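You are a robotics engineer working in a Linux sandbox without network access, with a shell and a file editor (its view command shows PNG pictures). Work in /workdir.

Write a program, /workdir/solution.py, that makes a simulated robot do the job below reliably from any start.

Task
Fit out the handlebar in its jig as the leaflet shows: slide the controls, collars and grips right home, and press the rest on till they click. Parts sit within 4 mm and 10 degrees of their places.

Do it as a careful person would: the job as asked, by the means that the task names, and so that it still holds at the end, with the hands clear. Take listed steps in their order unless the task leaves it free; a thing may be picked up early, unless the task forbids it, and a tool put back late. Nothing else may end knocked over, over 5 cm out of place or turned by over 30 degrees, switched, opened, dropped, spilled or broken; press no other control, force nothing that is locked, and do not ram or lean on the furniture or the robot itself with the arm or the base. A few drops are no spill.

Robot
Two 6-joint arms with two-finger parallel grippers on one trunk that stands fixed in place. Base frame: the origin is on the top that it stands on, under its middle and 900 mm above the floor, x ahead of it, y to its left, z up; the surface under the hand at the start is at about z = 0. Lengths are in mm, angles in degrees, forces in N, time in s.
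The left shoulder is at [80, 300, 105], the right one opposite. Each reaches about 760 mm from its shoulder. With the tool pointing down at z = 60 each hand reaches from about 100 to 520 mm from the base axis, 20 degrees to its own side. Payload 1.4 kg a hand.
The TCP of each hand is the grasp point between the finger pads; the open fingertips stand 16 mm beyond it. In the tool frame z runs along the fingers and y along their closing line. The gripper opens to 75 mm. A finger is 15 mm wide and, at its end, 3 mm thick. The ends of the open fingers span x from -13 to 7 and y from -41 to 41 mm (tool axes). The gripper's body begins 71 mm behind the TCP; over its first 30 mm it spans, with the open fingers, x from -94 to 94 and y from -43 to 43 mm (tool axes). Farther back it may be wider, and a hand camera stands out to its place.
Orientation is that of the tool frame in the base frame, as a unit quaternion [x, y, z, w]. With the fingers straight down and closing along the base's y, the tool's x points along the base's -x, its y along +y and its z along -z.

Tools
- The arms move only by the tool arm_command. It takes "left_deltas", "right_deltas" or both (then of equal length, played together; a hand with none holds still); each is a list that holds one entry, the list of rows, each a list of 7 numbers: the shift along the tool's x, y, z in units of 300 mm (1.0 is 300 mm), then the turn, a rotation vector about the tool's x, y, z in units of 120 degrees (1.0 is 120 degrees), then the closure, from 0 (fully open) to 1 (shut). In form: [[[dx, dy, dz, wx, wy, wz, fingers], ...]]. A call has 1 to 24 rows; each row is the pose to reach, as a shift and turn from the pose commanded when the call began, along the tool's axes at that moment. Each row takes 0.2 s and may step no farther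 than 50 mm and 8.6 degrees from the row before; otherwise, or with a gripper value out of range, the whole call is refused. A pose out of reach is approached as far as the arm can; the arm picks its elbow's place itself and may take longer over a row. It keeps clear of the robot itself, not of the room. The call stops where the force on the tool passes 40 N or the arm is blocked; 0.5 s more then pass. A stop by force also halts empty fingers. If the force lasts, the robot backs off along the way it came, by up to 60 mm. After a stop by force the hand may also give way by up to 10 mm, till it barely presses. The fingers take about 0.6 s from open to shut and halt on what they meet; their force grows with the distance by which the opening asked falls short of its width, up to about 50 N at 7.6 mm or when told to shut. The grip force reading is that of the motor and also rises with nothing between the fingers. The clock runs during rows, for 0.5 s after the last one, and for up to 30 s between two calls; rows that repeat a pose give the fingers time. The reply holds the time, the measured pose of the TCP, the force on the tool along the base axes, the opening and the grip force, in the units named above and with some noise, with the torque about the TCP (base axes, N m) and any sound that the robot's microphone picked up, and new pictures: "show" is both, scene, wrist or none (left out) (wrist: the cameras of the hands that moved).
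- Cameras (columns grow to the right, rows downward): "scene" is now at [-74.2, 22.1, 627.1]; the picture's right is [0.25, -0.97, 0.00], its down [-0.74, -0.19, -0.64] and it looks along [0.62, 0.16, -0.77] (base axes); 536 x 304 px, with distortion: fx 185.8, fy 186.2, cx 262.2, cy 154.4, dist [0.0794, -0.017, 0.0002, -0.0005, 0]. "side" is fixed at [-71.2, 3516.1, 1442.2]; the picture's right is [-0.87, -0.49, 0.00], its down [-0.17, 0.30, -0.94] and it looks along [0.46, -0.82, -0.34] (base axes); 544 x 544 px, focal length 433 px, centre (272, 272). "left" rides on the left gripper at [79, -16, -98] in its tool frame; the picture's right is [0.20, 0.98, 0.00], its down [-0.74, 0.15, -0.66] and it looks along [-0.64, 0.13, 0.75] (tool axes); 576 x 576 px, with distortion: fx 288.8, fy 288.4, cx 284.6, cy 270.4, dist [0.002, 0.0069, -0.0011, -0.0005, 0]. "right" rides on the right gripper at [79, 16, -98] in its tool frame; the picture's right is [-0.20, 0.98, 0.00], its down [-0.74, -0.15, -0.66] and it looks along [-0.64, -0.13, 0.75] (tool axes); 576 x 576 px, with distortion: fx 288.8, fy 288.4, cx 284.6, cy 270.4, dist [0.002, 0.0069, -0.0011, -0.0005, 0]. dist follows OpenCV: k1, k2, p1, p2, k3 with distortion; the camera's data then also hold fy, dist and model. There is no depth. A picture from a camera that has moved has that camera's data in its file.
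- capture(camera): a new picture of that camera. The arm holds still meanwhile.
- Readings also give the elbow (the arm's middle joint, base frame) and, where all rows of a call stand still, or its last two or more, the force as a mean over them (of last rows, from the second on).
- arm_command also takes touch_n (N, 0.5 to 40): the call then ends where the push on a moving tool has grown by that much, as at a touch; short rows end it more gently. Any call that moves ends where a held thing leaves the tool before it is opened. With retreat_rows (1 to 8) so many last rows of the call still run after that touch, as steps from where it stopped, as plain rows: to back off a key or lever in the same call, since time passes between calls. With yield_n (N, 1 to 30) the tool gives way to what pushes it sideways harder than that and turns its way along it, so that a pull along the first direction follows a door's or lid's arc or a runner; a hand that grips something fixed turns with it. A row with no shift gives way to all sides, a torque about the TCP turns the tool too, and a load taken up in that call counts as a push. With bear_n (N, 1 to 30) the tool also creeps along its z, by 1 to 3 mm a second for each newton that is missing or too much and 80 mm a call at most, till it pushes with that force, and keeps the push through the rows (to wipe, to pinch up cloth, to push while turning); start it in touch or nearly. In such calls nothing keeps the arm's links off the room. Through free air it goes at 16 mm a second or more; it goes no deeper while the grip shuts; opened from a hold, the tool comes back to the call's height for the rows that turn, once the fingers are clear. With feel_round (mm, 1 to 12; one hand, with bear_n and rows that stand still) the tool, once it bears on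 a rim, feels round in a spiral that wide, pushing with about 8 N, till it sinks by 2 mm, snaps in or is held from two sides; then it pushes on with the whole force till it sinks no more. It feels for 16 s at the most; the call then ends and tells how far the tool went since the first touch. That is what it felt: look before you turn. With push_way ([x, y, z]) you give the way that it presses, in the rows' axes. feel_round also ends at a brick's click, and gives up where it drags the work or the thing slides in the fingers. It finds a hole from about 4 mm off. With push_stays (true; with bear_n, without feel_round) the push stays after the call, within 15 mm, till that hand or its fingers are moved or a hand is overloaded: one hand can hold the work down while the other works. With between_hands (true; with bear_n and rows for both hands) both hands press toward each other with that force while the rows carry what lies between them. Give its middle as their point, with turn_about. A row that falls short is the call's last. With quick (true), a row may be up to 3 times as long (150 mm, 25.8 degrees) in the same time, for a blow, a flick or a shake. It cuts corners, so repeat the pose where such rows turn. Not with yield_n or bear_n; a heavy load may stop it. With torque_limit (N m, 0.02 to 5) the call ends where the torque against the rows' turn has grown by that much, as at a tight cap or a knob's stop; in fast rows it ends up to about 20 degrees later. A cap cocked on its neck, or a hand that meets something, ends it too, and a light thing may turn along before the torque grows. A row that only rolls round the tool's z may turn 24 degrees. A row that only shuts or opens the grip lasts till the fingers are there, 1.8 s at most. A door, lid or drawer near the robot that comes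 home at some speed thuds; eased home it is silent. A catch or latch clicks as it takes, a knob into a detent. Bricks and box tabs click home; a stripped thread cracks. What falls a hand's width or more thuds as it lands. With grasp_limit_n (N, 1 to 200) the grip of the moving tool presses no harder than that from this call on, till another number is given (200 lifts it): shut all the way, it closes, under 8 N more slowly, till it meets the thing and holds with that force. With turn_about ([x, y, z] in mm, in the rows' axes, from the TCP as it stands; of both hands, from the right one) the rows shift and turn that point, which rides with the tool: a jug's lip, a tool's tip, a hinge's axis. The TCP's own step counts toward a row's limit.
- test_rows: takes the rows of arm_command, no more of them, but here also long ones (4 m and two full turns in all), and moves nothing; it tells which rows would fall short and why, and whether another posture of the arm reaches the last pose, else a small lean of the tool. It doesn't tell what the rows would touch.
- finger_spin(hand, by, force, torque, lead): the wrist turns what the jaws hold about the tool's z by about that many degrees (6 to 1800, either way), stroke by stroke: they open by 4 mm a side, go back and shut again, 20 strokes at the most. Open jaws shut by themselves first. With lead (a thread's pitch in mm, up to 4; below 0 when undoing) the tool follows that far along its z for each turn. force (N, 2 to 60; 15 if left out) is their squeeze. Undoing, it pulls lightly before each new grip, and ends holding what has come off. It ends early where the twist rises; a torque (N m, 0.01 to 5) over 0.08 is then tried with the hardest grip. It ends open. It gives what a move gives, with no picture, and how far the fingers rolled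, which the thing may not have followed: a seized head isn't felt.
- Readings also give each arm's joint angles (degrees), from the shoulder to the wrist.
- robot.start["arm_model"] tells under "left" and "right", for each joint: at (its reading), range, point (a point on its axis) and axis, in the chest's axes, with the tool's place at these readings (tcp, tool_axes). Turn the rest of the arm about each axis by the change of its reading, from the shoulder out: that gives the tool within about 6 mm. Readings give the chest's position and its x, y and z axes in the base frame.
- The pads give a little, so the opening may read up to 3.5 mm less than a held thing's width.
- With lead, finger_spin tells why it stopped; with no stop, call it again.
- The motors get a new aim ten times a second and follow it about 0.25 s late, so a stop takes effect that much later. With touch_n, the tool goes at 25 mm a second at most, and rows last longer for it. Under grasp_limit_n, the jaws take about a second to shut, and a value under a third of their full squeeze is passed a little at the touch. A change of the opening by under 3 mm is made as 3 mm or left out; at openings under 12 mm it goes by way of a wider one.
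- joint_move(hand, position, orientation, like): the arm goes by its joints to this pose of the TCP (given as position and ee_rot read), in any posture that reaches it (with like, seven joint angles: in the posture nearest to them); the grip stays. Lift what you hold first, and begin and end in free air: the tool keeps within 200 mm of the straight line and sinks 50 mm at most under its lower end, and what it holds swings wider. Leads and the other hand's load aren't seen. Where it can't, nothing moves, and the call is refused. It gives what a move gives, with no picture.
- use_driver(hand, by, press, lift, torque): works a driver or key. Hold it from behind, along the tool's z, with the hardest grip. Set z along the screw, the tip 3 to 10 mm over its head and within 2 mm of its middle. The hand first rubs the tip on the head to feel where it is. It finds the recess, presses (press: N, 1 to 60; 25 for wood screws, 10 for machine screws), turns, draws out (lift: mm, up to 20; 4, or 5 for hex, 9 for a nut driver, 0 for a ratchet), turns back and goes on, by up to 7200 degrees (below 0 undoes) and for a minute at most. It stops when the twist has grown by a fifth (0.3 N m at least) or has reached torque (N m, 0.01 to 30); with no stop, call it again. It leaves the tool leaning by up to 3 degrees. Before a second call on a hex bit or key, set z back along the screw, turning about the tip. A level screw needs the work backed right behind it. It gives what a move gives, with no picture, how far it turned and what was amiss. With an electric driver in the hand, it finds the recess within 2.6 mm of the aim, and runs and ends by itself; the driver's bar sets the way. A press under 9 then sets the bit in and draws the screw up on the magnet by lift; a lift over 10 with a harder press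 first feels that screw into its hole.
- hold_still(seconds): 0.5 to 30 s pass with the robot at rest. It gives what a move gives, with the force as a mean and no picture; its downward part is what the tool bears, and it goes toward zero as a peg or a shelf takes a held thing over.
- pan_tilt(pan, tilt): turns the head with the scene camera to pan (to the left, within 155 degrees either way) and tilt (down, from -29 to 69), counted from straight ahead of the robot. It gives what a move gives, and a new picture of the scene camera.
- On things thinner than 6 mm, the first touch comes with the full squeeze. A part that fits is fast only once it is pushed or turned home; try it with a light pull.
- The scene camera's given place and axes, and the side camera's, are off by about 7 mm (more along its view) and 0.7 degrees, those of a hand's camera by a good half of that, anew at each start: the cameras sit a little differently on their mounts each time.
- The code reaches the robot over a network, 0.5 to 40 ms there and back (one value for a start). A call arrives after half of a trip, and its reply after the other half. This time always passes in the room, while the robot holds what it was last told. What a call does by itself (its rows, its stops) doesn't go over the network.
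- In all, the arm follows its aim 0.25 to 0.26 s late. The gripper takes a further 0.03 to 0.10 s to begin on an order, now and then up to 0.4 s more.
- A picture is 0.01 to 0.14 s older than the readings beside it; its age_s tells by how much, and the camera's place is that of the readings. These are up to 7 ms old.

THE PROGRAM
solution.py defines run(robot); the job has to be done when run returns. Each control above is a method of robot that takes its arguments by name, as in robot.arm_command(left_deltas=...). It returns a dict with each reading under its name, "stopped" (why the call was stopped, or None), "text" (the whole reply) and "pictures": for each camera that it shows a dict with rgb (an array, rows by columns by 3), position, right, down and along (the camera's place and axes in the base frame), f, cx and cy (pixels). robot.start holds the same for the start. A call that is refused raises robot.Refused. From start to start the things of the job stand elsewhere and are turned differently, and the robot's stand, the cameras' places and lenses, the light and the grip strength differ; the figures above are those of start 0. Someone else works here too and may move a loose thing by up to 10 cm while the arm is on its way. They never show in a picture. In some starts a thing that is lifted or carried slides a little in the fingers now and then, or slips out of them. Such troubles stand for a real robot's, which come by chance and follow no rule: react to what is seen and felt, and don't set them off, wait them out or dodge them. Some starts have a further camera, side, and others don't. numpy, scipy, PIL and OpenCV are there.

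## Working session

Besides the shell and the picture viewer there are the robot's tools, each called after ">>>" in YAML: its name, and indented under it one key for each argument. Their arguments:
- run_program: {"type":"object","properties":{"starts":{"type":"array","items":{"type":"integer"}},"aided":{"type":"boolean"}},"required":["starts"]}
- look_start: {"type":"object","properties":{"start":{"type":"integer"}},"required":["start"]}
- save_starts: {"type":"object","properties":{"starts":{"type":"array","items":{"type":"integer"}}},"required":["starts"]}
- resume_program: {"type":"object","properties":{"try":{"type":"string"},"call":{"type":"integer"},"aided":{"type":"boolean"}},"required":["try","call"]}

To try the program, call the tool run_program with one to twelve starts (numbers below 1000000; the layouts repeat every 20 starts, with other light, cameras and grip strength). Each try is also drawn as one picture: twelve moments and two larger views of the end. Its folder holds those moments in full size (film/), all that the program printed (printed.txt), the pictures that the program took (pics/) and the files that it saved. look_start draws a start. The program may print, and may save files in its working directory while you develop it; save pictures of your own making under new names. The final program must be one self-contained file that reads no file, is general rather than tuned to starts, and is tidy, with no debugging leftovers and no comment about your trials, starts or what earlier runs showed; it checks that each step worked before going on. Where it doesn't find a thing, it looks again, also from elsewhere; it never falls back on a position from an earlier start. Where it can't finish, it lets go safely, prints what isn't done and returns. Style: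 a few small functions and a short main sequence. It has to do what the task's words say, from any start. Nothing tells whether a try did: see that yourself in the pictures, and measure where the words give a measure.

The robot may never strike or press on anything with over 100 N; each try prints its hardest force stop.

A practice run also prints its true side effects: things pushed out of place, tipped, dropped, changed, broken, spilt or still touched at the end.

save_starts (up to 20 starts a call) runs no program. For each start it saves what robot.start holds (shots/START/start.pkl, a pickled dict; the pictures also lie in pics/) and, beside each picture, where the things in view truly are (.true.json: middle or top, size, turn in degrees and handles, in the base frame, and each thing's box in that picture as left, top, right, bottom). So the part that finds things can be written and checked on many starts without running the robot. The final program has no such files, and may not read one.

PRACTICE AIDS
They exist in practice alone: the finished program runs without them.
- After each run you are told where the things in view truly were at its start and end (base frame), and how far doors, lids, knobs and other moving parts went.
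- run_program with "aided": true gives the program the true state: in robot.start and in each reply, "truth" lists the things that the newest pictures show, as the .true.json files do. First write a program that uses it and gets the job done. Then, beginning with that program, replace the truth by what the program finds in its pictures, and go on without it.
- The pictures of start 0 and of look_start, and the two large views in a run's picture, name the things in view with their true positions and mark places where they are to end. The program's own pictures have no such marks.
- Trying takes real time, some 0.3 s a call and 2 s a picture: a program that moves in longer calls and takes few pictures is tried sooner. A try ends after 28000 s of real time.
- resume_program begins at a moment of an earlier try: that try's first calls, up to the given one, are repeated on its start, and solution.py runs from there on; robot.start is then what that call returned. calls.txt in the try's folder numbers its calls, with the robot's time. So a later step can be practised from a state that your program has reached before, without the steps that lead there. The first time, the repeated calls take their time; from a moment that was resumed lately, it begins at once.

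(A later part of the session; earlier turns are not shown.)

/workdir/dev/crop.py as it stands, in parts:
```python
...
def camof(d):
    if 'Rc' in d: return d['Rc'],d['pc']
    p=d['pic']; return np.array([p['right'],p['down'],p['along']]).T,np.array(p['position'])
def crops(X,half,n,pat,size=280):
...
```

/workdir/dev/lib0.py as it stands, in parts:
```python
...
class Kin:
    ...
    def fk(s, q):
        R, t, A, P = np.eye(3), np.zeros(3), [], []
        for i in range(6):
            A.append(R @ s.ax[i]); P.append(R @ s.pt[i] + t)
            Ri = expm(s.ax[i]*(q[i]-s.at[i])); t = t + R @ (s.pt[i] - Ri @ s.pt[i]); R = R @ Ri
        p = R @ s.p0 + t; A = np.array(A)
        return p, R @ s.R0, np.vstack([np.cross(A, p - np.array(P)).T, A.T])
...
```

```bash
cd /workdir; cat > dev/vis.py <<'E'
import numpy as np, cv2
from scipy.spatial.transform import Rotation
np.set_printoptions(precision=2, suppress=True, linewidth=200)
def expm(w): return cv2.Rodrigues(np.asarray(w, float))[0]
def logm(R): return Rotation.from_matrix(R[:3, :3]).as_rotvec()
def pose(p=(0, 0, 0), R=np.eye(3)):
    T = np.eye(4); T[:3, :3], T[:3, 3] = R, p
    return T
def turn(axis, deg): return pose(R=expm(np.eye(3)['xyz'.index(axis)] * np.radians(deg)))
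def twist(v): return pose(v[:3], expm(v[3:]))
def untwist(T): return np.r_[T[:3, 3], logm(T)]
def carry(T, P): return np.asarray(P) @ T[:3, :3].T + T[:3, 3]
inv = np.linalg.inv
def unit(v): return v / (np.linalg.norm(v, axis=-1, keepdims=True) + 1e-12)

def loft(rings, at=(0, 0, 0), axis='z'):
    """Quads of a solid through stacked outlines, and its edges with the two quads that meet there."""
    P = np.roll(np.array(rings, float), {'z': 0, 'x': 1, 'y': 2}[axis], axis=2) + at
    Q = np.roll(P, -1, axis=1)
    quads = np.stack([P[:-1], Q[:-1], Q[1:], P[1:]], 2)
    n = np.arange(quads[..., 0, 0].size).reshape(quads.shape[:2])
    edges = np.r_[np.stack([P[1:-1], Q[1:-1]], 2).reshape(-1, 2, 3), np.stack([P[:-1], P[1:]], 2).reshape(-1, 2, 3)]
    sides = np.r_[np.c_[n[:-1].ravel(), n[1:].ravel()], np.c_[np.roll(n, 1, 1).ravel(), n.ravel()]]
    return quads.reshape(-1, 4, 3), edges, sides
def lathe(profile, at=(0, 0, 0), axis='z', n=28, flat=np.inf):
    a = np.arange(n) * 2 * np.pi / n
    return loft([np.c_[np.minimum(r * np.cos(a), flat), r * np.sin(a), np.full(n, h)] for r, h in profile], at, axis)
def oblong(profile, at=(0, 0, 0), axis='z'):
    return loft([[(a, b, h), (-a, b, h), (-a, -b, h), (a, -b, h)] for a, b, h in profile], at, axis)
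def box(x, y, z):
    a, b = (x[1] - x[0]) / 2, (y[1] - y[0]) / 2
    return oblong([(0, 0, z[0]), (a, b, z[0]), (a, b, z[1]), (0, 0, z[1])], (np.mean(x), np.mean(y), 0))
def rbox(x, y, z, r):
    a, b = (x[1] - x[0]) / 2 - r, (y[1] - y[0]) / 2 - r
    t = np.radians([0, 30, 60, 90]); ring = lambda k, rr, h: [(k*a*sx + rr*np.cos(u + q*np.pi/2), k*b*sy + rr*np.sin(u + q*np.pi/2), h) for q, (sx, sy) in enumerate([(1, 1), (-1, 1), (-1, -1), (1, -1)]) for u in t]
    rings = [ring(0, 0, z[0])] + [ring(1, r*np.sin(u), z[0] + r - r*np.cos(u)) for u in t] + [ring(1, r*np.cos(u), z[1] - r + r*np.sin(u)) for u in t] + [ring(0, 0, z[1])]
    return loft(rings, (np.mean(x), np.mean(y), 0))
def rod(a, b, r):
    a, b = np.array(a, float), np.array(b, float); L = np.linalg.norm(b - a)
    q, e, s = lathe([(0, 0), (r, 0), (r, L), (0, L)], n=12)
    T = pose(a, Rotation.align_vectors([b - a], [[0, 0, 1]])[0].as_matrix())
    return carry(T, q), carry(T, e), s
class Shape:
    def __init__(s, *solids):
        first = np.cumsum([0] + [len(q) for q, _, _ in solids])
        s.quads = np.concatenate([q for q, _, _ in solids]); s.edges = np.concatenate([e for _, e, _ in solids])
        s.sides = np.concatenate([k + f for (_, _, k), f in zip(solids, first)])
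        s.normals = unit(np.cross(s.quads[:, 2] - s.quads[:, 0], s.quads[:, 3] - s.quads[:, 1]))
        s.real = (np.linalg.norm(s.normals[s.sides], axis=2) > 0.5).all(1) & (np.linalg.norm(s.edges[:, 0] - s.edges[:, 1], axis=1) > 1e-6)
        s.sharp = (s.normals[s.sides[:, 0]] * s.normals[s.sides[:, 1]]).sum(1) < 0.8
    def facing(s, eye): return ((eye - s.quads[:, 0]) * s.normals).sum(1) > 1e-6
    def outline(s, eye, step):
        front = s.facing(eye)[s.sides]
        rim = front[:, 0] != front[:, 1]
        k = np.flatnonzero(s.real & (rim | (s.sharp & front.all(1))))
        a, b = s.edges[k, 0], s.edges[k, 1]
        L = np.cumsum(np.r_[0, np.linalg.norm(np.cross(unit(a - eye), unit(b - eye)), axis=1)])
        t = np.interp(np.arange(step / 2, L[-1], step), L, np.arange(len(L))); i = t.astype(int)
        return k[i], t - i, rim[k[i]]
    def points(s, k, t): return s.edges[k, 0] + t[:, None] * (s.edges[k, 1] - s.edges[k, 0]), unit(s.edges[k, 1] - s.edges[k, 0])
def hidden(P, blockers):
    """Which points (camera axes) lie behind one of the shapes (with their poses in camera axes)."""
    out = np.zeros(len(P), bool); d = unit(P)
    for shape, T in blockers:
        front = shape.facing(inv(T)[:3, 3]); Q = carry(T, shape.quads[front]); n = shape.normals[front] @ T[:3, :3].T
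        if not len(Q): continue
        mid = unit(Q.mean((0, 1))); c = (unit(Q) @ mid).min()
        near = np.flatnonzero(~out & ((d @ mid >= c) | (c < 0.1)))
        if not len(near): continue
        p = P[near].astype(np.float32)
        behind = p @ n.T.astype(np.float32) < ((n * Q[:, 0]).sum(1) - 0.15).astype(np.float32)
        for e in range(4): behind &= p @ np.cross(Q[:, e], Q[:, (e + 1) % 4]).T.astype(np.float32) <= 0
        out[near] = behind.any(1)
    return out
class Picture:
    def __init__(s, pic):
        s.f = np.array([pic['f'], pic.get('fy', pic['f'])]); s.c = np.array([pic['cx'], pic['cy']]) - 0.5
        K = np.array([[s.f[0], 0, s.c[0]], [0, s.f[1], s.c[1]], [0, 0, 1]]); size = pic['rgb'].shape[1::-1]
        maps = cv2.initUndistortRectifyMap(K, np.array(pic.get('dist', np.zeros(5))), None, K, size, cv2.CV_32FC1)
        s.rgb = cv2.remap(pic['rgb'], *maps, cv2.INTER_CUBIC, borderMode=cv2.BORDER_REPLICATE)
        g = cv2.GaussianBlur(np.sqrt(s.rgb.astype(np.float32) + 10), (0, 0), 0.7)
        s.gx, s.gy = cv2.Scharr(g, -1, 1, 0) / 32, cv2.Scharr(g, -1, 0, 1) / 32
        s.T = pose(pic['position'], Rotation.from_matrix(np.c_[pic['right'], pic['down'], pic['along']]).as_matrix())
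    def project(s, P): return P[..., :2] / np.maximum(P[..., 2:], 1e-3) * s.f + s.c
    def inside(s, P):
        u = s.project(P); return (P[:, 2] > 30) & (u > 5).all(1) & (u < np.array(s.rgb.shape[1::-1]) - 6).all(1)
    def across(s, P, D):
        t = unit((D[:, :2] * P[:, 2:] - P[:, :2] * D[:, 2:]) * s.f); return np.c_[-t[:, 1], t[:, 0]]
    def contrast(s, u, n):
        """Strength of the edge across n at the places u (points x places x 2)."""
        u = np.ascontiguousarray(u, np.float32)
        gx, gy = (cv2.remap(g, u, None, cv2.INTER_LINEAR) for g in (s.gx, s.gy))
        a, b = n[:, 0, None, None].astype(np.float32), n[:, 1, None, None].astype(np.float32)
        return np.maximum(np.linalg.norm(gx * a + gy * b, axis=2) - np.linalg.norm(gx * b - gy * a, axis=2), 0)
    def nearest_edge(s, u, n, reach):
        d = np.arange(-np.ceil(reach) - 1, np.ceil(reach) + 1.1, 1.0)
        g = s.contrast(u[:, None] + d[:, None] * n[:, None], n)
        l, m, r = g[:, :-2], g[:, 1:-1], g[:, 2:]
        off = d[1:-1] + (l - r) / np.minimum(2 * (l - 2 * m + r), -1e-9)
        merit = ((m >= l) & (m > r)) * np.sqrt(m) * np.exp(-np.minimum(np.abs(off) / reach, 9) ** 2)
        i = np.arange(len(u)), merit.argmax(1)
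        return np.where(merit[i] > 0, off[i], 0), np.where(merit[i] > 0, m[i], 0)
    def jacobian(s, P, n):
        a = n * s.f / P[:, 2:]; return np.c_[a, -(a * P[:, :2]).sum(1) / P[:, 2]]
E
cat > dev/model0.py <<'E'
from vis import *
def ring(w, ro=16, ri=11.8): return lathe([(ri, -w/2), (ro, -w/2), (ro, w/2), (ri, w/2), (ri, -w/2), (ro, -w/2)], axis='y')
def parts0():
    S = {}
    S['collar'] = Shape(ring(10)); S['cap'] = Shape(lathe([(0,-7),(16,-7),(16,7),(0,7)], axis='y'))
    S['grip'] = Shape(ring(100, 16.2, 12.5))
    S['display'] = Shape(box((-25,25),(-20,20),(0,14)))
    S['cover'] = Shape(oblong([(0,0,0),(32,27,0),(32,27,17),(23,18,17),(23,18,16),(0,0,16)]))
    S['key'] = Shape(lathe([(0,0),(7,0),(7,14),(6,15),(0,15)]))
    S['signal'] = Shape(lathe([(0,0),(7,0),(7,6),(10,6),(10,15),(9.2,18.2),(7,21),(3.5,22.6),(0,23)]))
    S['throttle'] = Shape(ring(18)); S['switch'] = Shape(ring(18)); S['brake'] = Shape(ring(18))
    S['bell'] = Shape(ring(14), lathe([(0,20),(19,20),(18.5,24),(16,29),(10,33),(0,34)]))
    S['lamp'] = Shape(lathe([(0,-16.5),(12,-16.5),(16,-12.5),(16,14),(0,14)], axis='x'))
    W = [('collar',(240,308,28)),('collar',(240,-204,28)),('cap',(240,356,28)),('cap',(240,-252,28)),('grip',(382,358,28.5)),('grip',(382,-254,28.5)),('display',(378,158,12)),('cover',(308,-276,12)),
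         ('key',(360,-174,12)),('signal',(336,-142,12)),('signal',(388,-142,12)),('throttle',(320,-200,38)),('switch',(385.5,102,38)),('brake',(290.5,292.5,38)),('bell',(378,212,38)),('lamp',(379,267,35))]
    return [(S[k], pose(p)) for k, p in W]
E
cat > dev/tools.py <<'E'
from vis import *
import pickle, glob, os
def samples(pic, Tc, things, step=4, blockers=()):
    """Visible outline samples: list of (thing index, edge, t, rim)."""
    C = inv(Tc); placed = [(s, C @ T) for s, T in things]; out = []
    for i, (s, T) in enumerate(placed):
        k, t, rim = s.outline(inv(T)[:3, 3], step / pic.f[0]); P = carry(T, s.points(k, t)[0]); ok = pic.inside(P)
        if getattr(pic, 'mask', None) is not None:
            u = pic.project(P[ok]).astype(int); ok[ok] = ~pic.mask[u[:, 1], u[:, 0]]
        if ok.any():
            ok[ok] = ~hidden(P[ok], placed + list(blockers))
            if ok.any(): out.append((i, k[ok], t[ok], rim[ok]))
    return out
def world(things, smp):
    PD = [things[i][0].points(k, t) for i, k, t, _ in smp]
    return np.concatenate([carry(things[s[0]][1], p) for s, (p, d) in zip(smp, PD)]), np.concatenate([d @ things[s[0]][1][:3, :3].T for s, (p, d) in zip(smp, PD)])
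def draw(pic, Tc, things, sc=2, step=2, blockers=()):
    im = cv2.resize((255*(pic.rgb[..., ::-1]/255.)**0.8).astype(np.uint8), None, fx=sc, fy=sc, interpolation=cv2.INTER_CUBIC)
    smp = samples(pic, Tc, things, step, blockers)
    if smp:
        for u in (pic.project(carry(inv(Tc), world(things, smp)[0])) + 0.5) * sc - 0.5: cv2.circle(im, tuple(np.round(u*16).astype(int).tolist()), 10, (255, 0, 255), -1, cv2.LINE_AA, 4)
    return im
def coarse(pic, Tc, things, span=40):
    smp = samples(pic, Tc, things, 5)
    if not smp: return Tc, 0
    W, D = world(things, smp); best = (-1, Tc)
    g = np.arange(-span, span + 1, 2.0); sh = np.stack(np.meshgrid(g, g), -1).reshape(-1, 2)
    for roll in (-4, -2, 0, 2, 4):
        T = Tc @ turn('z', roll); P = carry(inv(T), W); n = pic.across(P, D @ T[:3, :3])
        w = np.c_[-sh[:, 1], sh[:, 0]] / pic.f[0]
        Ps = P[:, None] + np.cross(np.c_[w, np.zeros(len(w))][None], P[:, None])
        sc = np.minimum(pic.contrast(pic.project(Ps), n), 0.6).mean(0); sc = cv2.GaussianBlur(sc.reshape(len(g), -1), (0, 0), 0.8).ravel(); j = sc.argmax()
        if sc[j] > best[0]: best = (sc[j], T @ twist(np.r_[0, 0, 0, -w[j], 0]))
    return best[1], best[0]
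def fitcam(pic, Tc, things, prior=None, sig=(5, 0.05), reaches=(8, 6, 4, 3, 2, 1.5, 1.5)):
    prior = Tc if prior is None else prior; Wp = np.diag(np.repeat(1/np.array(sig)**2, 3))
    for it, reach in enumerate(reaches):
        if it % 3 == 0:
            smp = samples(pic, Tc, things)
            if not smp: return Tc, 0, 0, Wp
            W, D = world(things, smp)
        P = carry(inv(Tc), W); n = pic.across(P, D @ Tc[:3, :3]); u = pic.project(P)
        off, g = pic.nearest_edge(u, n, reach); u1 = u + off[:, None] * n
        for _ in range(3):
            P = carry(inv(Tc), W); r = ((u1 - pic.project(P)) * n).sum(1); a = pic.jacobian(P, n); J = -np.c_[a, np.cross(P, a)]
            w = np.minimum(g / 0.3, 1) / (1 + (r / (reach / 3)) ** 2) / 4
            H = J.T @ (J * w[:, None]) + Wp
            Tc = Tc @ twist(np.linalg.solve(H, J.T @ (w * r) + Wp @ untwist(inv(Tc) @ prior)))
    return Tc, ((np.abs(r) < 1) & (g > 0.1)).mean(), len(r), H
def load(pat):
    out = []
    for f in sorted(glob.glob(pat)):
        d = pickle.load(open(f, 'rb')); d['P'] = Picture(d.pop('pic')); d['name'] = os.path.basename(f)[:-4]; out.append(d)
    return out
def open_masks(V):
    for side in ('left', 'right'):
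        vs = [v for v in V if v['side'] == side and v['op'] > 73]
        m = np.percentile(np.array([v['P'].rgb[..., 1] for v in vs]), 75, axis=0) < 85
        m = cv2.morphologyEx(m.astype(np.uint8), cv2.MORPH_CLOSE, np.ones((9, 9))); m[:195] = 0; m[400:] = 1
        m = cv2.dilate(m, np.ones((9, 9))) > 0
        for v in vs: v['P'].mask = m
E
cd dev; cat > t1.py <<'E'
from tools import *; from model0 import *; import time
V = load('../runs/004_start0/[lr][0-9][0-9].pkl'); open_masks(V); th = parts0(); res = {}
t0=time.time()
for v in V:
    p = v['P']; T, sc = coarse(p, p.T, th); T, q, n, H = fitcam(p, T, th, p.T, (10, 0.08)); v['T'] = T; res[v['name']] = (T, q, n)
    if int(v['name'][1:])%4==0: print(v['name'], round(sc,2), round(q, 2), n, T[:3, 3] - p.T[:3, 3], np.degrees(logm(T @ inv(p.T))))
print(time.time()-t0)
pickle.dump(res, open('cam1.pkl', 'wb'))
ims=[draw(v['P'],v['T'],th,1)[:300][::-1,::-1] for v in V[3::8]]
cv2.imwrite('o.png',np.vstack([np.hstack(ims[i:i+3]) for i in range(0,12,3)]))
E
python3 t1.py
```

```text
l00 0.34 0.72 293 [-4.37  9.78  1.87] [ 0.74  1.39 -3.79]
l04 0.3 0.62 336 [-4.91  1.1   4.29] [-0.61  1.16 -2.99]
l08 0.29 0.58 341 [-8.88  2.38  0.4 ] [-0.56 -1.5  -2.7 ]
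l12 0.29 0.72 325 [-5.33 14.37 -1.42] [ 2.15  1.67 -4.17]
l16 0.24 0.4 354 [-5.39 11.39 -2.62] [ 2.62  0.71 -3.97]
l20 0.34 0.57 358 [ 7.41  7.84 -5.2 ] [-0.28 -0.11 -3.97]
l24 0.3 0.75 293 [6.03 5.96 3.52] [ 0.43  1.49 -3.53]
l28 0.26 0.57 498 [ 1.72  7.14 -2.55] [ 0.02 -2.   -3.08]
l32 0.23 0.35 420 [ 1.97 -0.04  2.47] [ 2.42 -0.08 -1.64]
l36 0.33 0.71 268 [-9.05 -4.63 -0.18] [ 0.97  1.24 -5.6 ]
l40 0.31 0.43 313 [-2.03 -9.04  1.63] [-1.71  0.85 -3.17]
l44 0.34 0.82 315 [-4.38 -7.75  5.3 ] [-1.57  0.87 -3.38]
l48 0.22 0.47 451 [-8.38  3.37 -6.17] [ 2.01  2.94 -3.15]
r00 0.32 0.64 282 [-4.55  5.85 -1.22] [ 2.12 -2.08  0.75]
r04 0.36 0.81 442 [-5.63  8.64 -4.15] [ 2.44 -3.54  0.13]
r08 0.4 0.85 318 [-4.99  0.5   1.08] [-0.1  -2.55  0.52]
r12 0.41 0.86 406 [-5.8   2.37  5.17] [ 1.82 -3.41  0.88]
r16 0.21 0.34 277 [-6.38  6.26 -9.48] [ 2.1  -2.05 -0.19]
r20 0.26 0.55 336 [-3.33 14.42 -4.46] [ 2.75 -1.74  1.77]
r24 0.29 0.47 276 [-4.94  0.38 -8.01] [ 5.12 -2.32  0.71]
r28 0.38 0.79 663 [0.8  0.56 4.7 ] [-0.67 -4.25  0.23]
r32 0.27 0.44 254 [-1.72  9.37  4.44] [ 2.13 -1.99  1.07]
r36 0.38 0.57 129 [-2.16 -1.09  2.94] [ 3.62 -0.17  1.09]
r40 0.4 0.82 481 [-6.45  0.1   2.88] [ 0.22 -4.33 -0.44]
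r44 0.29 0.64 499 [-7.91  6.26  7.37] [ 3.44 -3.8   0.19]
26.40183734893799
```

View /workdir/dev/o.png

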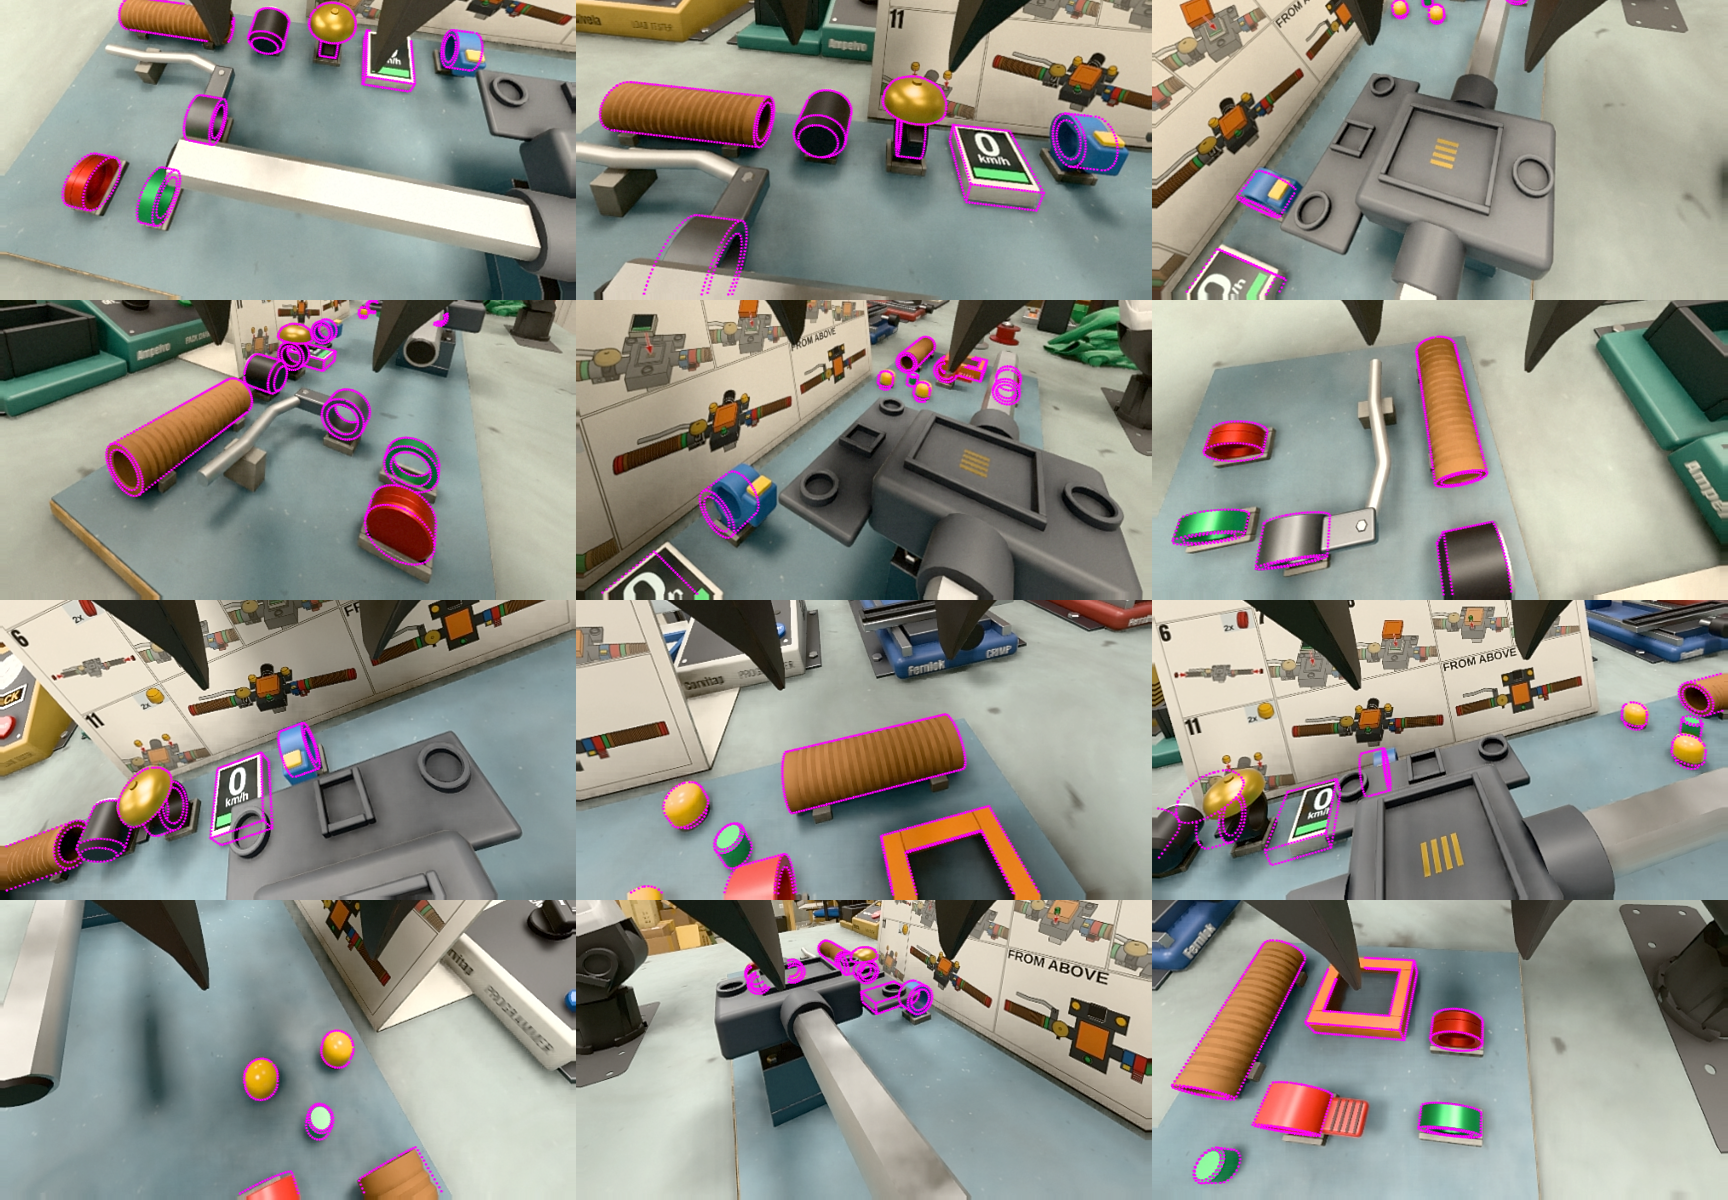

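```bash
cd /workdir/dev; cat > t2.py <<'E'
from tools import *; from scipy.optimize import least_squares
import lib0
st=pickle.load(open('../shots/0/start.pkl','rb'))
V = load('../runs/004_start0/[lr][0-9][0-9].pkl'); res=pickle.load(open('cam1.pkl','rb'))
out={}
for side in ['left','right']:
    k=lib0.Kin(st,side); vs=[v for v in V if v['side']==side]
    M=np.mean([untwist(inv(pose(v['p'],v['R']))@v['P'].T) for v in vs],0); M=twist(M)
    def pred(x,v):
        p,R,J=k.fk(v['q']); g=J[2]/300-0.3*np.cross(J[3:].T,R[:,2])[:,2]
        p,R,_=k.fk(v['q']+np.radians(x[:6]+x[12:18]*g)); return pose(p,R)@M@twist(np.r_[x[6:9],np.radians(x[9:12])])
    good=[v for v in vs if res[v['name']][1]>0.55 and res[v['name']][2]>250]
    def f(x):
        e=np.array([untwist(inv(pred(x,v)@pose((0,0,180)))@res[v['name']][0]@pose((0,0,180))) for v in good]); e[:,3:]*=57.3*2
        return np.r_[e.ravel(),x[:6]/5,x[6:9]/4,x[9:12]/0.5,x[12:]/3]
    s=least_squares(f,np.zeros(18),loss='soft_l1'); e=f(s.x)[:len(good)*6].reshape(-1,6); print(side,len(good),s.x,'res',np.median(np.abs(e),0)*1.5/[1,1,1,2,2,2])
    for v in vs: out[v['name']]=pred(s.x,v)
pickle.dump(out,open('cam2.pkl','wb'))
D={v['name']:v for v in V}
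pts={'key':{'l01':(293,207),'l16':(287,172),'l19':(381,174)},'pnl':{'l01':(254,161),'l02':(367,268),'l16':(246,141),'l19':(338,212)},'pnr':{'l01':(344,173),'l16':(334,147),'l19':(350,124)},
'pfl':{'l01':(271,73),'l02':(370,121),'l19':(227,183)},'pfr':{'l01':(338,79),'l02':(477,138),'l19':(261,106)},'sl':{'l01':(253,47),'l02':(330,73),'l19':(158,208),'l05':(396,214)},'sr':{'l01':(360,63),'l02':(477,96),'l19':(230,84)},'lamp':{'l01':(306,54),'l02':(403,86),'l19':(200,138),'l05':(500,232)},
'barL':{'l04':(404,108),'l22':(311,23),'l26':(449,49),'l27':(422,53)},'plate_fl':{'l02':(309,57),'l05':(360,180),'l19':(127,228)},'plate_nl':{'l02':(312,112),'l19':(193,253),'l03':(491,137)},
'sleeveL':{'l03':(552,222),'l02':(293,190),'l16':(199,121)},'blk_nl':{'l16':(210,200),'l19':(398,265),'l01':(221,225)},'blk_nlb':{'l16':(210,240),'l01':(221,243)},
'gold':{'l01':(301,120),'l02':(424,197),'l16':(292,116),'l19':(293,153)},'lever_end':{'l03':(105,48),'l08':(211,97),'l22':(71,214),'l26':(224,264)},'bolt':{'l03':(223,72),'l08':(374,129),'l22':(196,57),'l26':(303,83)},'bend':{'l08':(322,110),'l22':(157,90),'l26':(272,127)},
'mat':{'l04':(104,208),'l43':(0,0)}}
for n,o in pts.items():
    if n=='mat': continue
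    A=np.zeros((3,3));b=np.zeros(3);rs=[]
    for nm,(x,y) in o.items():
        p=D[nm]['P'];T=out[nm];d=T[:3,:3]@unit(np.r_[(np.array([575-x,299-y])-p.c)/p.f,1]);Pm=np.eye(3)-np.outer(d,d);A+=Pm;b+=Pm@T[:3,3];rs.append((Pm,T[:3,3]))
    X=np.linalg.solve(A,b);print(n,X,np.array([np.linalg.norm(Pm@(X-t)) for Pm,t in rs]))
E
python3 t2.py
```

```text
left 32 [-0.16  1.39 -2.56  1.51 -0.89 -3.69  0.68 -5.42 -4.27  0.2   0.15  0.16  0.    0.65 -1.49 -0.98 -1.61 -1.11] res [3.42 2.16 2.33 0.49 0.46 0.55]
right 36 [ 1.34 -4.83  6.73 -6.23  0.08  0.88  0.08 13.85 -6.77  0.1   0.02  0.03 -0.   -2.65  1.96  0.47  1.15 -0.6 ] res [3.76 2.41 2.83 0.68 0.42 0.81]
key [202.94  66.14 116.36] [1.59 1.52 2.35]
pnl [224.03  90.02 110.59] [1.68 7.48 1.69 6.28]
pnr [221.18  43.4  116.81] [1.88 0.82 2.56]
pfl [279.57  91.13 109.81] [2.35 5.78 5.52]
pfr [276.88  48.   117.78] [2.16 4.93 5.44]
sl [315.37 109.48  92.54] [2.24 5.47 5.27 3.69]
sr [314.07  24.87  92.27] [1.58 6.06 5.07]
lamp [314.93  67.29  93.16] [1.44 4.33 5.95 4.6 ]
barL [247.54 283.03  98.17] [1.43 2.04 0.94 2.03]
plate_fl [320.28 124.69 102.17] [3.22 4.35 6.68]
plate_nl [293.94 120.33  76.73] [5.15 7.05 2.08]
sleeveL [251.39 124.12 100.92] [3.31 1.39 2.65]
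blk_nl [192.53  97.85 106.84] [1.16 2.38 2.14]
blk_nlb [190.74  97.77  82.42] [0.71 0.71]
gold [251.86  67.34 108.13] [1.48 6.26 1.49 5.41]
lever_end [328.44 396.54  44.95] [4.17 2.84 1.66 2.79]
bolt [322.53 293.99  45.35] [4.36 1.86 1.52 3.54]
bend [328.92 327.58  46.38] [2.47 3.17 3.02]
```

```bash
cd /workdir/dev; cat > model1.py <<'E'
from vis import *
P0 = dict(jx=250, jy=67, jz=98, jyaw=0, bar_r=11, bar_flat=9, bar_L=212, plug_r0=9.5, plug_r1=8, plug_L=215, slv_r=16, slv_L=56,
  bx0=-60, bx1=36, by=33, bz0=-17, bz1=13, br=3, pk_x=0, pk_a=28.5, pk_b=23.5, pk_w=3, pk_z=18, ks_x=-47, ks_ro=10, ks_ri=7.5, ks_z=18,
  px0=36, px1=80, py=55, pz0=-16, pz1=-10, ss_x=65, ss_y=42, ss_ro=10, ss_ri=7.5, ss_z=-5, ls_x=65, ls_a=12, ls_b=10, ls_w=2.5, ls_z=-5, g_a=8, g_x=0, g_p=4, g_w=1.1,
  ring_ro=16, ring_ri=12, ring_flat=10, col_w=5, col_ri=12, col_ro=16, cap_w=7, cap_ro=16, cap_ri=12, cap_d=0, cap_c=1, grip_w=50, grip_ro=16.2, grip_ri=12.5, grip_rm=16.2,
  d_a=25, d_b=20, d_h=14, d_sa=22, d_sb=17, d_g0=-20, d_g1=-12, d_gb=15, c_a=32, c_b=27, c_h=17, c_ia=23, c_ib=18, k_r=7, k_h=15, k_c=1, s_rb=7, s_hb=6, s_r=10, s_h1=15, s_h=23,
  t_w=9, t_x0=-36, t_z0=-8, t_z1=-2, t_b=8, f_a=8, f_b=7, w_w=9, w_x0=-25, w_x1=-13, w_z0=-6, w_z1=15, w_b=9, w_kx0=-23.5, w_kx1=-15.5, w_kb=6, w_kz=19,
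  b_w=7, b_z0=19, b_r=19, b_z1=24, b_z=33, b_lx=-27, b_lb=4, b_lz0=14, b_lz1=18, l_r=16, l_x0=-16.5, l_r0=12, l_x1=-12.5, l_x2=14, l_x3=16.5, l_r3=14,
  h_w=9, h_x1=42, h_b=7, h_z0=-5, h_z1=7, h_r=4, h_ax=38, h_bx=48, h_by=35, h_cx=44, h_cy=65, h_dx=48, h_dy=104, h_z=2, h_ay=3)
W0 = [('collar',(240,308,28)),('collar',(240,-204,28)),('cap',(240,356,28)),('capR',(240,-252,28)),('grip',(382,358,28.5)),('grip',(382,-254,28.5)),('display',(378,158,12)),('cover',(308,-276,12)),
         ('key',(360,-174,12)),('signal',(336,-142,12)),('signal',(388,-142,12)),('throttle',(320,-200,38)),('switch',(385.5,102,38)),('brake',(290.5,292.5,38)),('bell',(378,212,38)),('lamp',(379,267,35))]
for i,(k,p) in enumerate(W0):
    for a,v in zip('xyz',p): P0[f'o{i}{a}']=v
def ring(w, ro, ri, flat=np.inf):
    a = np.arange(28) * 2 * np.pi / 28
    return loft([np.c_[np.minimum(r*np.cos(a), f), r*np.sin(a), np.full(28, h)] for r, h, f in [(ri,-w,flat),(ro,-w,99),(ro,w,99),(ri,w,flat),(ri,-w,flat),(ro,-w,99)]], axis='y')
def wall(a, b, w, z0, z1, at): return oblong([(a,b,z0),(a,b,z1),(a-w,b-w,z1),(a-w,b-w,z0)], at)
def cup(ro, ri, z0, z1, at): return lathe([(ro,z0),(ro,z1),(ri,z1),(ri,z0)], at)
def patch(x, y, z): return box(x, y, (z-1, z+0.02))
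def shapes(P):
    class p: pass
    p.__dict__; [setattr(p, k, v) for k, v in P.items()]
    S = {}
    S['jig'] = lambda: Shape(lathe([(0,-p.bar_L),(p.bar_r,-p.bar_L),(p.bar_r,p.bar_L),(0,p.bar_L)], axis='y', flat=p.bar_flat, n=40) if 0 else
        loft([np.c_[r*np.cos(a), r*np.sin(a), np.full(len(a), h)] for a in [np.linspace(np.arccos(p.bar_flat/p.bar_r), 2*np.pi-np.arccos(p.bar_flat/p.bar_r), 28)] for r, h in [(0,-p.bar_L),(p.bar_r,-p.bar_L),(p.bar_r,p.bar_L),(0,p.bar_L)]], axis='y'),
        lathe([(0,-p.plug_L),(p.plug_r1,-p.plug_L),(p.plug_r0,-p.bar_L),(0,-p.bar_L+0.1)], axis='y'), lathe([(0,p.bar_L-0.1),(p.plug_r0,p.bar_L),(p.plug_r1,p.plug_L),(0,p.plug_L)], axis='y'),
        lathe([(0,-p.slv_L),(p.slv_r,-p.slv_L),(p.slv_r,-p.by),(0,-p.by)], axis='y'), lathe([(0,p.by),(p.slv_r,p.by),(p.slv_r,p.slv_L),(0,p.slv_L)], axis='y'), rbox((p.bx0,p.bx1),(-p.by,p.by),(p.bz0,p.bz1),p.br),
        wall(p.pk_a,p.pk_b,p.pk_w,p.bz1,p.pk_z,(p.pk_x,0,0)), cup(p.ks_ro,p.ks_ri,p.bz1,p.ks_z,(p.ks_x,0,0)), rbox((p.px0,p.px1),(-p.py,p.py),(p.pz0,p.pz1),1.5),
        cup(p.ss_ro,p.ss_ri,p.pz1,p.ss_z,(p.ss_x,p.ss_y,0)), cup(p.ss_ro,p.ss_ri,p.pz1,p.ss_z,(p.ss_x,-p.ss_y,0)), wall(p.ls_a,p.ls_b,p.ls_w,p.pz1,p.ls_z,(p.ls_x,0,0)),
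        *[patch((p.g_x-p.g_a,p.g_x+p.g_a),(k*p.g_p-p.g_w,k*p.g_p+p.g_w),p.bz1+0.2) for k in (-1.5,-0.5,0.5,1.5)])
    S['collar'] = lambda: Shape(ring(p.col_w, p.col_ro, p.col_ri))
    S['cap'] = lambda: Shape(lathe([(0,p.cap_d),(p.cap_ri,p.cap_d),(p.cap_ri,-p.cap_w),(p.cap_ro,-p.cap_w),(p.cap_ro,p.cap_w-p.cap_c),(p.cap_ro-p.cap_c,p.cap_w),(0,p.cap_w)], axis='y'))
    S['capR'] = S['cap']
    S['grip'] = lambda: Shape(lathe([(p.grip_ri,-p.grip_w),(p.grip_ro,-p.grip_w),(p.grip_ro,7-p.grip_w),(p.grip_rm,9-p.grip_w),(p.grip_rm,p.grip_w-9),(p.grip_ro,p.grip_w-7),(p.grip_ro,p.grip_w),(p.grip_ri,p.grip_w),(p.grip_ri,-p.grip_w),(p.grip_ro,-p.grip_w)], axis='y'))
    S['display'] = lambda: Shape(box((-p.d_a,p.d_a),(-p.d_b,p.d_b),(0,p.d_h)), patch((-p.d_sa,p.d_sa),(-p.d_sb,p.d_sb),p.d_h), patch((p.d_g0,p.d_g1),(-p.d_gb,p.d_gb),p.d_h+0.05))
    S['cover'] = lambda: Shape(oblong([(0,0,0),(p.c_a,p.c_b,0),(p.c_a,p.c_b,p.c_h),(p.c_ia,p.c_ib,p.c_h),(p.c_ia,p.c_ib,p.c_h-2),(0,0,p.c_h-2)]))
    S['key'] = lambda: Shape(lathe([(0,0),(p.k_r,0),(p.k_r,p.k_h-p.k_c),(p.k_r-p.k_c,p.k_h),(0,p.k_h)]))
    S['signal'] = lambda: Shape(lathe([(0,0),(p.s_rb,0),(p.s_rb,p.s_hb),(p.s_r,p.s_hb)]+[(p.s_r*np.cos(a),p.s_h1+(p.s_h-p.s_h1)*np.sin(a)) for a in np.linspace(0,np.pi/2,6)]))
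    foot = lambda z=-26: box((-p.f_a,p.f_a),(-p.f_b,p.f_b),(z,-14.5))
    R = lambda w: ring(w, p.ring_ro, p.ring_ri, p.ring_flat)
    S['throttle'] = lambda: Shape(R(p.t_w), box((p.t_x0,-14.5),(-p.t_b,p.t_b),(p.t_z0,p.t_z1)))
    S['switch'] = lambda: Shape(R(p.w_w), box((p.w_x0,p.w_x1),(-p.w_b,p.w_b),(p.w_z0,p.w_z1)), box((p.w_kx0,p.w_kx1),(-p.w_kb,p.w_kb),(p.w_z1,p.w_kz)))
    S['brake'] = lambda: Shape(R(p.h_w), box((14.5,p.h_x1),(-p.h_b,p.h_b),(p.h_z0,p.h_z1)), *[rod(a,b,p.h_r) for q in [[(p.h_ax,p.h_ay,p.h_z),(p.h_bx,p.h_by,p.h_z),(p.h_cx,p.h_cy,p.h_z),(p.h_dx,p.h_dy,p.h_z)]] for a,b in zip(q,q[1:])])
    S['bell'] = lambda: Shape(R(p.b_w), lathe([(0,p.b_z0),(p.b_r,p.b_z0)]+[(p.b_r*np.cos(a),p.b_z1+(p.b_z-p.b_z1)*np.sin(a)) for a in np.linspace(0,np.pi/2,7)]), box((p.b_lx,-10),(-p.b_lb,p.b_lb),(p.b_lz0,p.b_lz1)))
    S['lamp'] = lambda: Shape(lathe([(0,p.l_x0),(p.l_r0,p.l_x0),(p.l_r,p.l_x1),(p.l_r,p.l_x2),(p.l_r3,p.l_x3),(0,p.l_x3)], axis='x'))
    return S
NAMES=[k for k,_ in W0]+['jig']
def thing(P, i):
    k=NAMES[i]; S=shapes(P)
    if k=='jig': return S[k](), pose((P['jx'],P['jy'],P['jz']))@turn('z',P['jyaw'])
    return S[k](), pose([P[f'o{i}{a}'] for a in 'xyz'])@turn('z',180*(k=='capR'))
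def things(P): return [thing(P,i) for i in range(len(NAMES))]
E
cat > ba.py <<'E'
from tools import *; import model1, sys, json
from model1 import thing, things, NAMES
def ba(V, P, free, reach, dfoc=False):
    th = things(P); sig = np.array([free[k] for k in free]); names = list(free)
    dth = []
    for k in names:
        P2 = dict(P); P2[k] += 0.01; d = {}
        for i in DEP[k]:
            s, T = thing(P2, i); d[i] = (carry(T, s.edges) - carry(th[i][1], th[i][0].edges)) / 0.01
        dth.append(d)
    N = len(names); H = np.zeros((N+1, N+1)); b = np.zeros(N+1); keep = []
    for v in V:
        pic, Tc = v['P'], v['T']; smp = samples(pic, Tc, th, 4)
        if not smp: keep.append(None); continue
        W, D = world(th, smp); X = carry(inv(Tc), W); n = pic.across(X, D @ Tc[:3, :3]); u = pic.project(X)
        r, g = pic.nearest_edge(u, n, reach); a = pic.jacobian(X, n); Jc = -np.c_[a, np.cross(X, a)]; aw = a @ Tc[:3, :3].T
        Jp = np.zeros((len(r), N+1)); o = 0
        for i, k, t, _ in smp:
            for j, d in enumerate(dth):
                if i in d: E = d[i][k]; Jp[o:o+len(k), j] = ((E[:, 0] + t[:, None]*(E[:, 1]-E[:, 0])) * aw[o:o+len(k)]).sum(1)
            o += len(k)
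        Jp[:, N] = ((u - pic.c) * n).sum(1) * dfoc / 100
        w = np.minimum(g/0.3, 1) / (1 + (r/(reach/3))**2) / 4; Wp = np.diag(np.repeat([1/8**2, 1/0.05**2], 3))
        A = Jc.T @ (Jc*w[:, None]) + Wp; B = Jc.T @ (Jp*w[:, None]); c = Jc.T @ (w*r) + Wp @ untwist(inv(Tc) @ v['prior'])
        v['q'] = ((np.abs(r) < 1) & (g > 0.1)).mean(); v['n'] = len(r); v['H'] = A
        Ai = inv(A); H += Jp.T @ (Jp*w[:, None]) - B.T @ Ai @ B; b += Jp.T @ (w*r) - B.T @ Ai @ c; keep.append((Ai, B, c))
    H += np.diag(np.r_[1/sig**2, 1]); b[:N] += np.array([model1.P0[k]-P[k] for k in names]) / sig**2
    x = np.linalg.solve(H, b) * 1.4
    for k, d in zip(names, x): P[k] += d
    for v, q in zip(V, keep):
        if q: v['T'] = v['T'] @ twist(q[0] @ (q[2] - q[1] @ x/1.4) * 1.4); v['P'].f *= 1 + x[N]/100
    return np.abs(x).max(), np.mean([v['q'] for v in V])
def deps(P):
    th = things(P); D = {}
    for k in P:
        c = [int(k[1:-1])] if k[0] == 'o' else range(len(th)); P2 = dict(P); P2[k] += 0.01
        D[k] = [i for i in c for s, T in [thing(P2, i)] if not (np.allclose(s.edges, th[i][0].edges, rtol=0) and np.allclose(T, th[i][1], rtol=0))]
    return D
def montage(V, th, names, f='o.png', sc=1.4, cols=2):
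    D={v['name']:v for v in V}; ims=[draw(D[n]['P'],D[n]['T'],th,sc,3)[:int(270*sc)][::-1,::-1] for n in names]
    cv2.imwrite(f,np.vstack([np.hstack(ims[i:i+cols]) for i in range(0,len(ims),cols)]))
def getV():
    V = load('../runs/004_start0/[lr][0-9][0-9].pkl'); open_masks(V); c2 = pickle.load(open('cam2.pkl','rb'))
    for v in V: v['prior'] = c2[v['name']]; v['T']=v['prior']
    return V
DEP = deps(model1.P0)
E
cat > t3.py <<'E'
from ba import *
V=getV(); P=dict(model1.P0); th=things(P)
for v in V:
    T,sc=coarse(v['P'],v['prior'],th,16); v['T'],v['q'],n,_=fitcam(v['P'],T,th,v['prior'],(8,0.05))
free={k:(0.3 if k[0]=='o' else 2) for k in P}
for reach in [8,8,6,6,5,4,4,3,3,3]: print(reach, ba([v for v in V if v['q']>0.3],P,free,reach))
pickle.dump((P,{v['name']:v['T'] for v in V}),open('ba1.pkl','wb'))
print({k:round(float(v),1) for k,v in P.items() if k[0]!='o'})
montage(V,things(P),['l01','l02','l16','l19','l35','r00','l27','r44'])
E
time python3 t3.py
```

```text
8 (np.float64(3.1639521041739322), np.float64(0.4735110322158364))
8 (np.float64(2.2976787206518807), np.float64(0.5427313581315347))
6 (np.float64(1.3607720278655244), np.float64(0.5963622321849434))
6 (np.float64(1.1945671236613538), np.float64(0.630535550449278))
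5 (np.float64(3.3205364676762468), np.float64(0.6609865008948973))
4 (np.float64(1.017918867027491), np.float64(0.6915241797539708))
4 (np.float64(0.7223170419048135), np.float64(0.7051973677186493))
3 (np.float64(0.528024798812946), np.float64(0.7243928885883393))
3 (np.float64(1.0474770307437002), np.float64(0.731520663834312))
3 (np.float64(0.4597532494436505), np.float64(0.734860282209149))
{'jx': 250.3, 'jy': 68.7, 'jz': 94.9, 'jyaw': 0.1, 'bar_r': 11.0, 'bar_flat': 8.4, 'bar_L': 209.7, 'plug_r0': 9.2, 'plug_r1': 8.7, 'plug_L': 211.4, 'slv_r': 14.9, 'slv_L': 56.1, 'bx0': -59.9, 'bx1': 34.5, 'by': 33.9, 'bz0': -19.7, 'bz1': 13.0, 'br': -0.2, 'pk_x': 4.8, 'pk_a': 27.5, 'pk_b': 22.1, 'pk_w': 0.0, 'pk_z': 15.4, 'ks_x': -42.0, 'ks_ro': 9.4, 'ks_ri': 9.2, 'ks_z': 14.3, 'px0': 38.2, 'px1': 82.2, 'py': 53.9, 'pz0': -10.5, 'pz1': -4.9, 'ss_x': 66.7, 'ss_y': 42.2, 'ss_ro': 7.7, 'ss_ri': 7.7, 'ss_z': -1.1, 'ls_x': 66.7, 'ls_a': 9.1, 'ls_b': 9.1, 'ls_w': 0.0, 'ls_z': -1.3, 'g_a': 6.5, 'g_x': 5.7, 'g_p': 4.0, 'g_w': 1.1, 'ring_ro': 15.7, 'ring_ri': 12.6, 'ring_flat': 10.6, 'col_w': 4.9, 'col_ri': 12.2, 'col_ro': 15.8, 'cap_w': 7.0, 'cap_ro': 15.8, 'cap_ri': 15.8, 'cap_d': 1.2, 'cap_c': 1.8, 'grip_w': 49.9, 'grip_ro': 16.3, 'grip_ri': 16.2, 'grip_rm': 16.2, 'd_a': 21.9, 'd_b': 19.9, 'd_h': 15.0, 'd_sa': 21.8, 'd_sb': 16.8, 'd_g0': -21.8, 'd_g1': -13.6, 'd_gb': 17.0, 'c_a': 31.9, 'c_b': 27.0, 'c_h': 16.3, 'c_ia': 23.1, 'c_ib': 18.2, 'k_r': 6.9, 'k_h': 13.2, 'k_c': -0.1, 's_rb': 8.9, 's_hb': 5.6, 's_r': 9.7, 's_h1': 16.8, 's_h': 23.2, 't_w': 9.0, 't_x0': -35.8, 't_z0': -8.6, 't_z1': -3.9, 't_b': 8.0, 'f_a': 8.0, 'f_b': 7.0, 'w_w': 9.0, 'w_x0': -24.1, 'w_x1': -13.1, 'w_z0': -3.4, 'w_z1': 13.5, 'w_b': 8.4, 'w_kx0': -23.8, 'w_kx1': -13.8, 'w_kb': 6.2, 'w_kz': 18.6, 'b_w': 8.9, 'b_z0':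 18.7, 'b_r': 18.6, 'b_z1': 24.6, 'b_z': 34.5, 'b_lx': -27.6, 'b_lb': 4.1, 'b_lz0': 14.9, 'b_lz1': 14.9, 'l_r': 15.9, 'l_x0': -16.9, 'l_r0': 11.9, 'l_x1': -12.8, 'l_x2': 14.1, 'l_x3': 14.3, 'l_r3': 14.0, 'h_w': 9.0, 'h_x1': 41.2, 'h_b': 7.0, 'h_z0': -6.0, 'h_z1': 4.6, 'h_r': 2.1, 'h_ax': 37.9, 'h_bx': 46.9, 'h_by': 31.1, 'h_cx': 42.0, 'h_cy': 68.8, 'h_dx': 43.9, 'h_dy': 104.4, 'h_z': 2.6, 'h_ay': 1.5}
real	0m43.526s
user	1m12.660s
sys	0m0.850s
```

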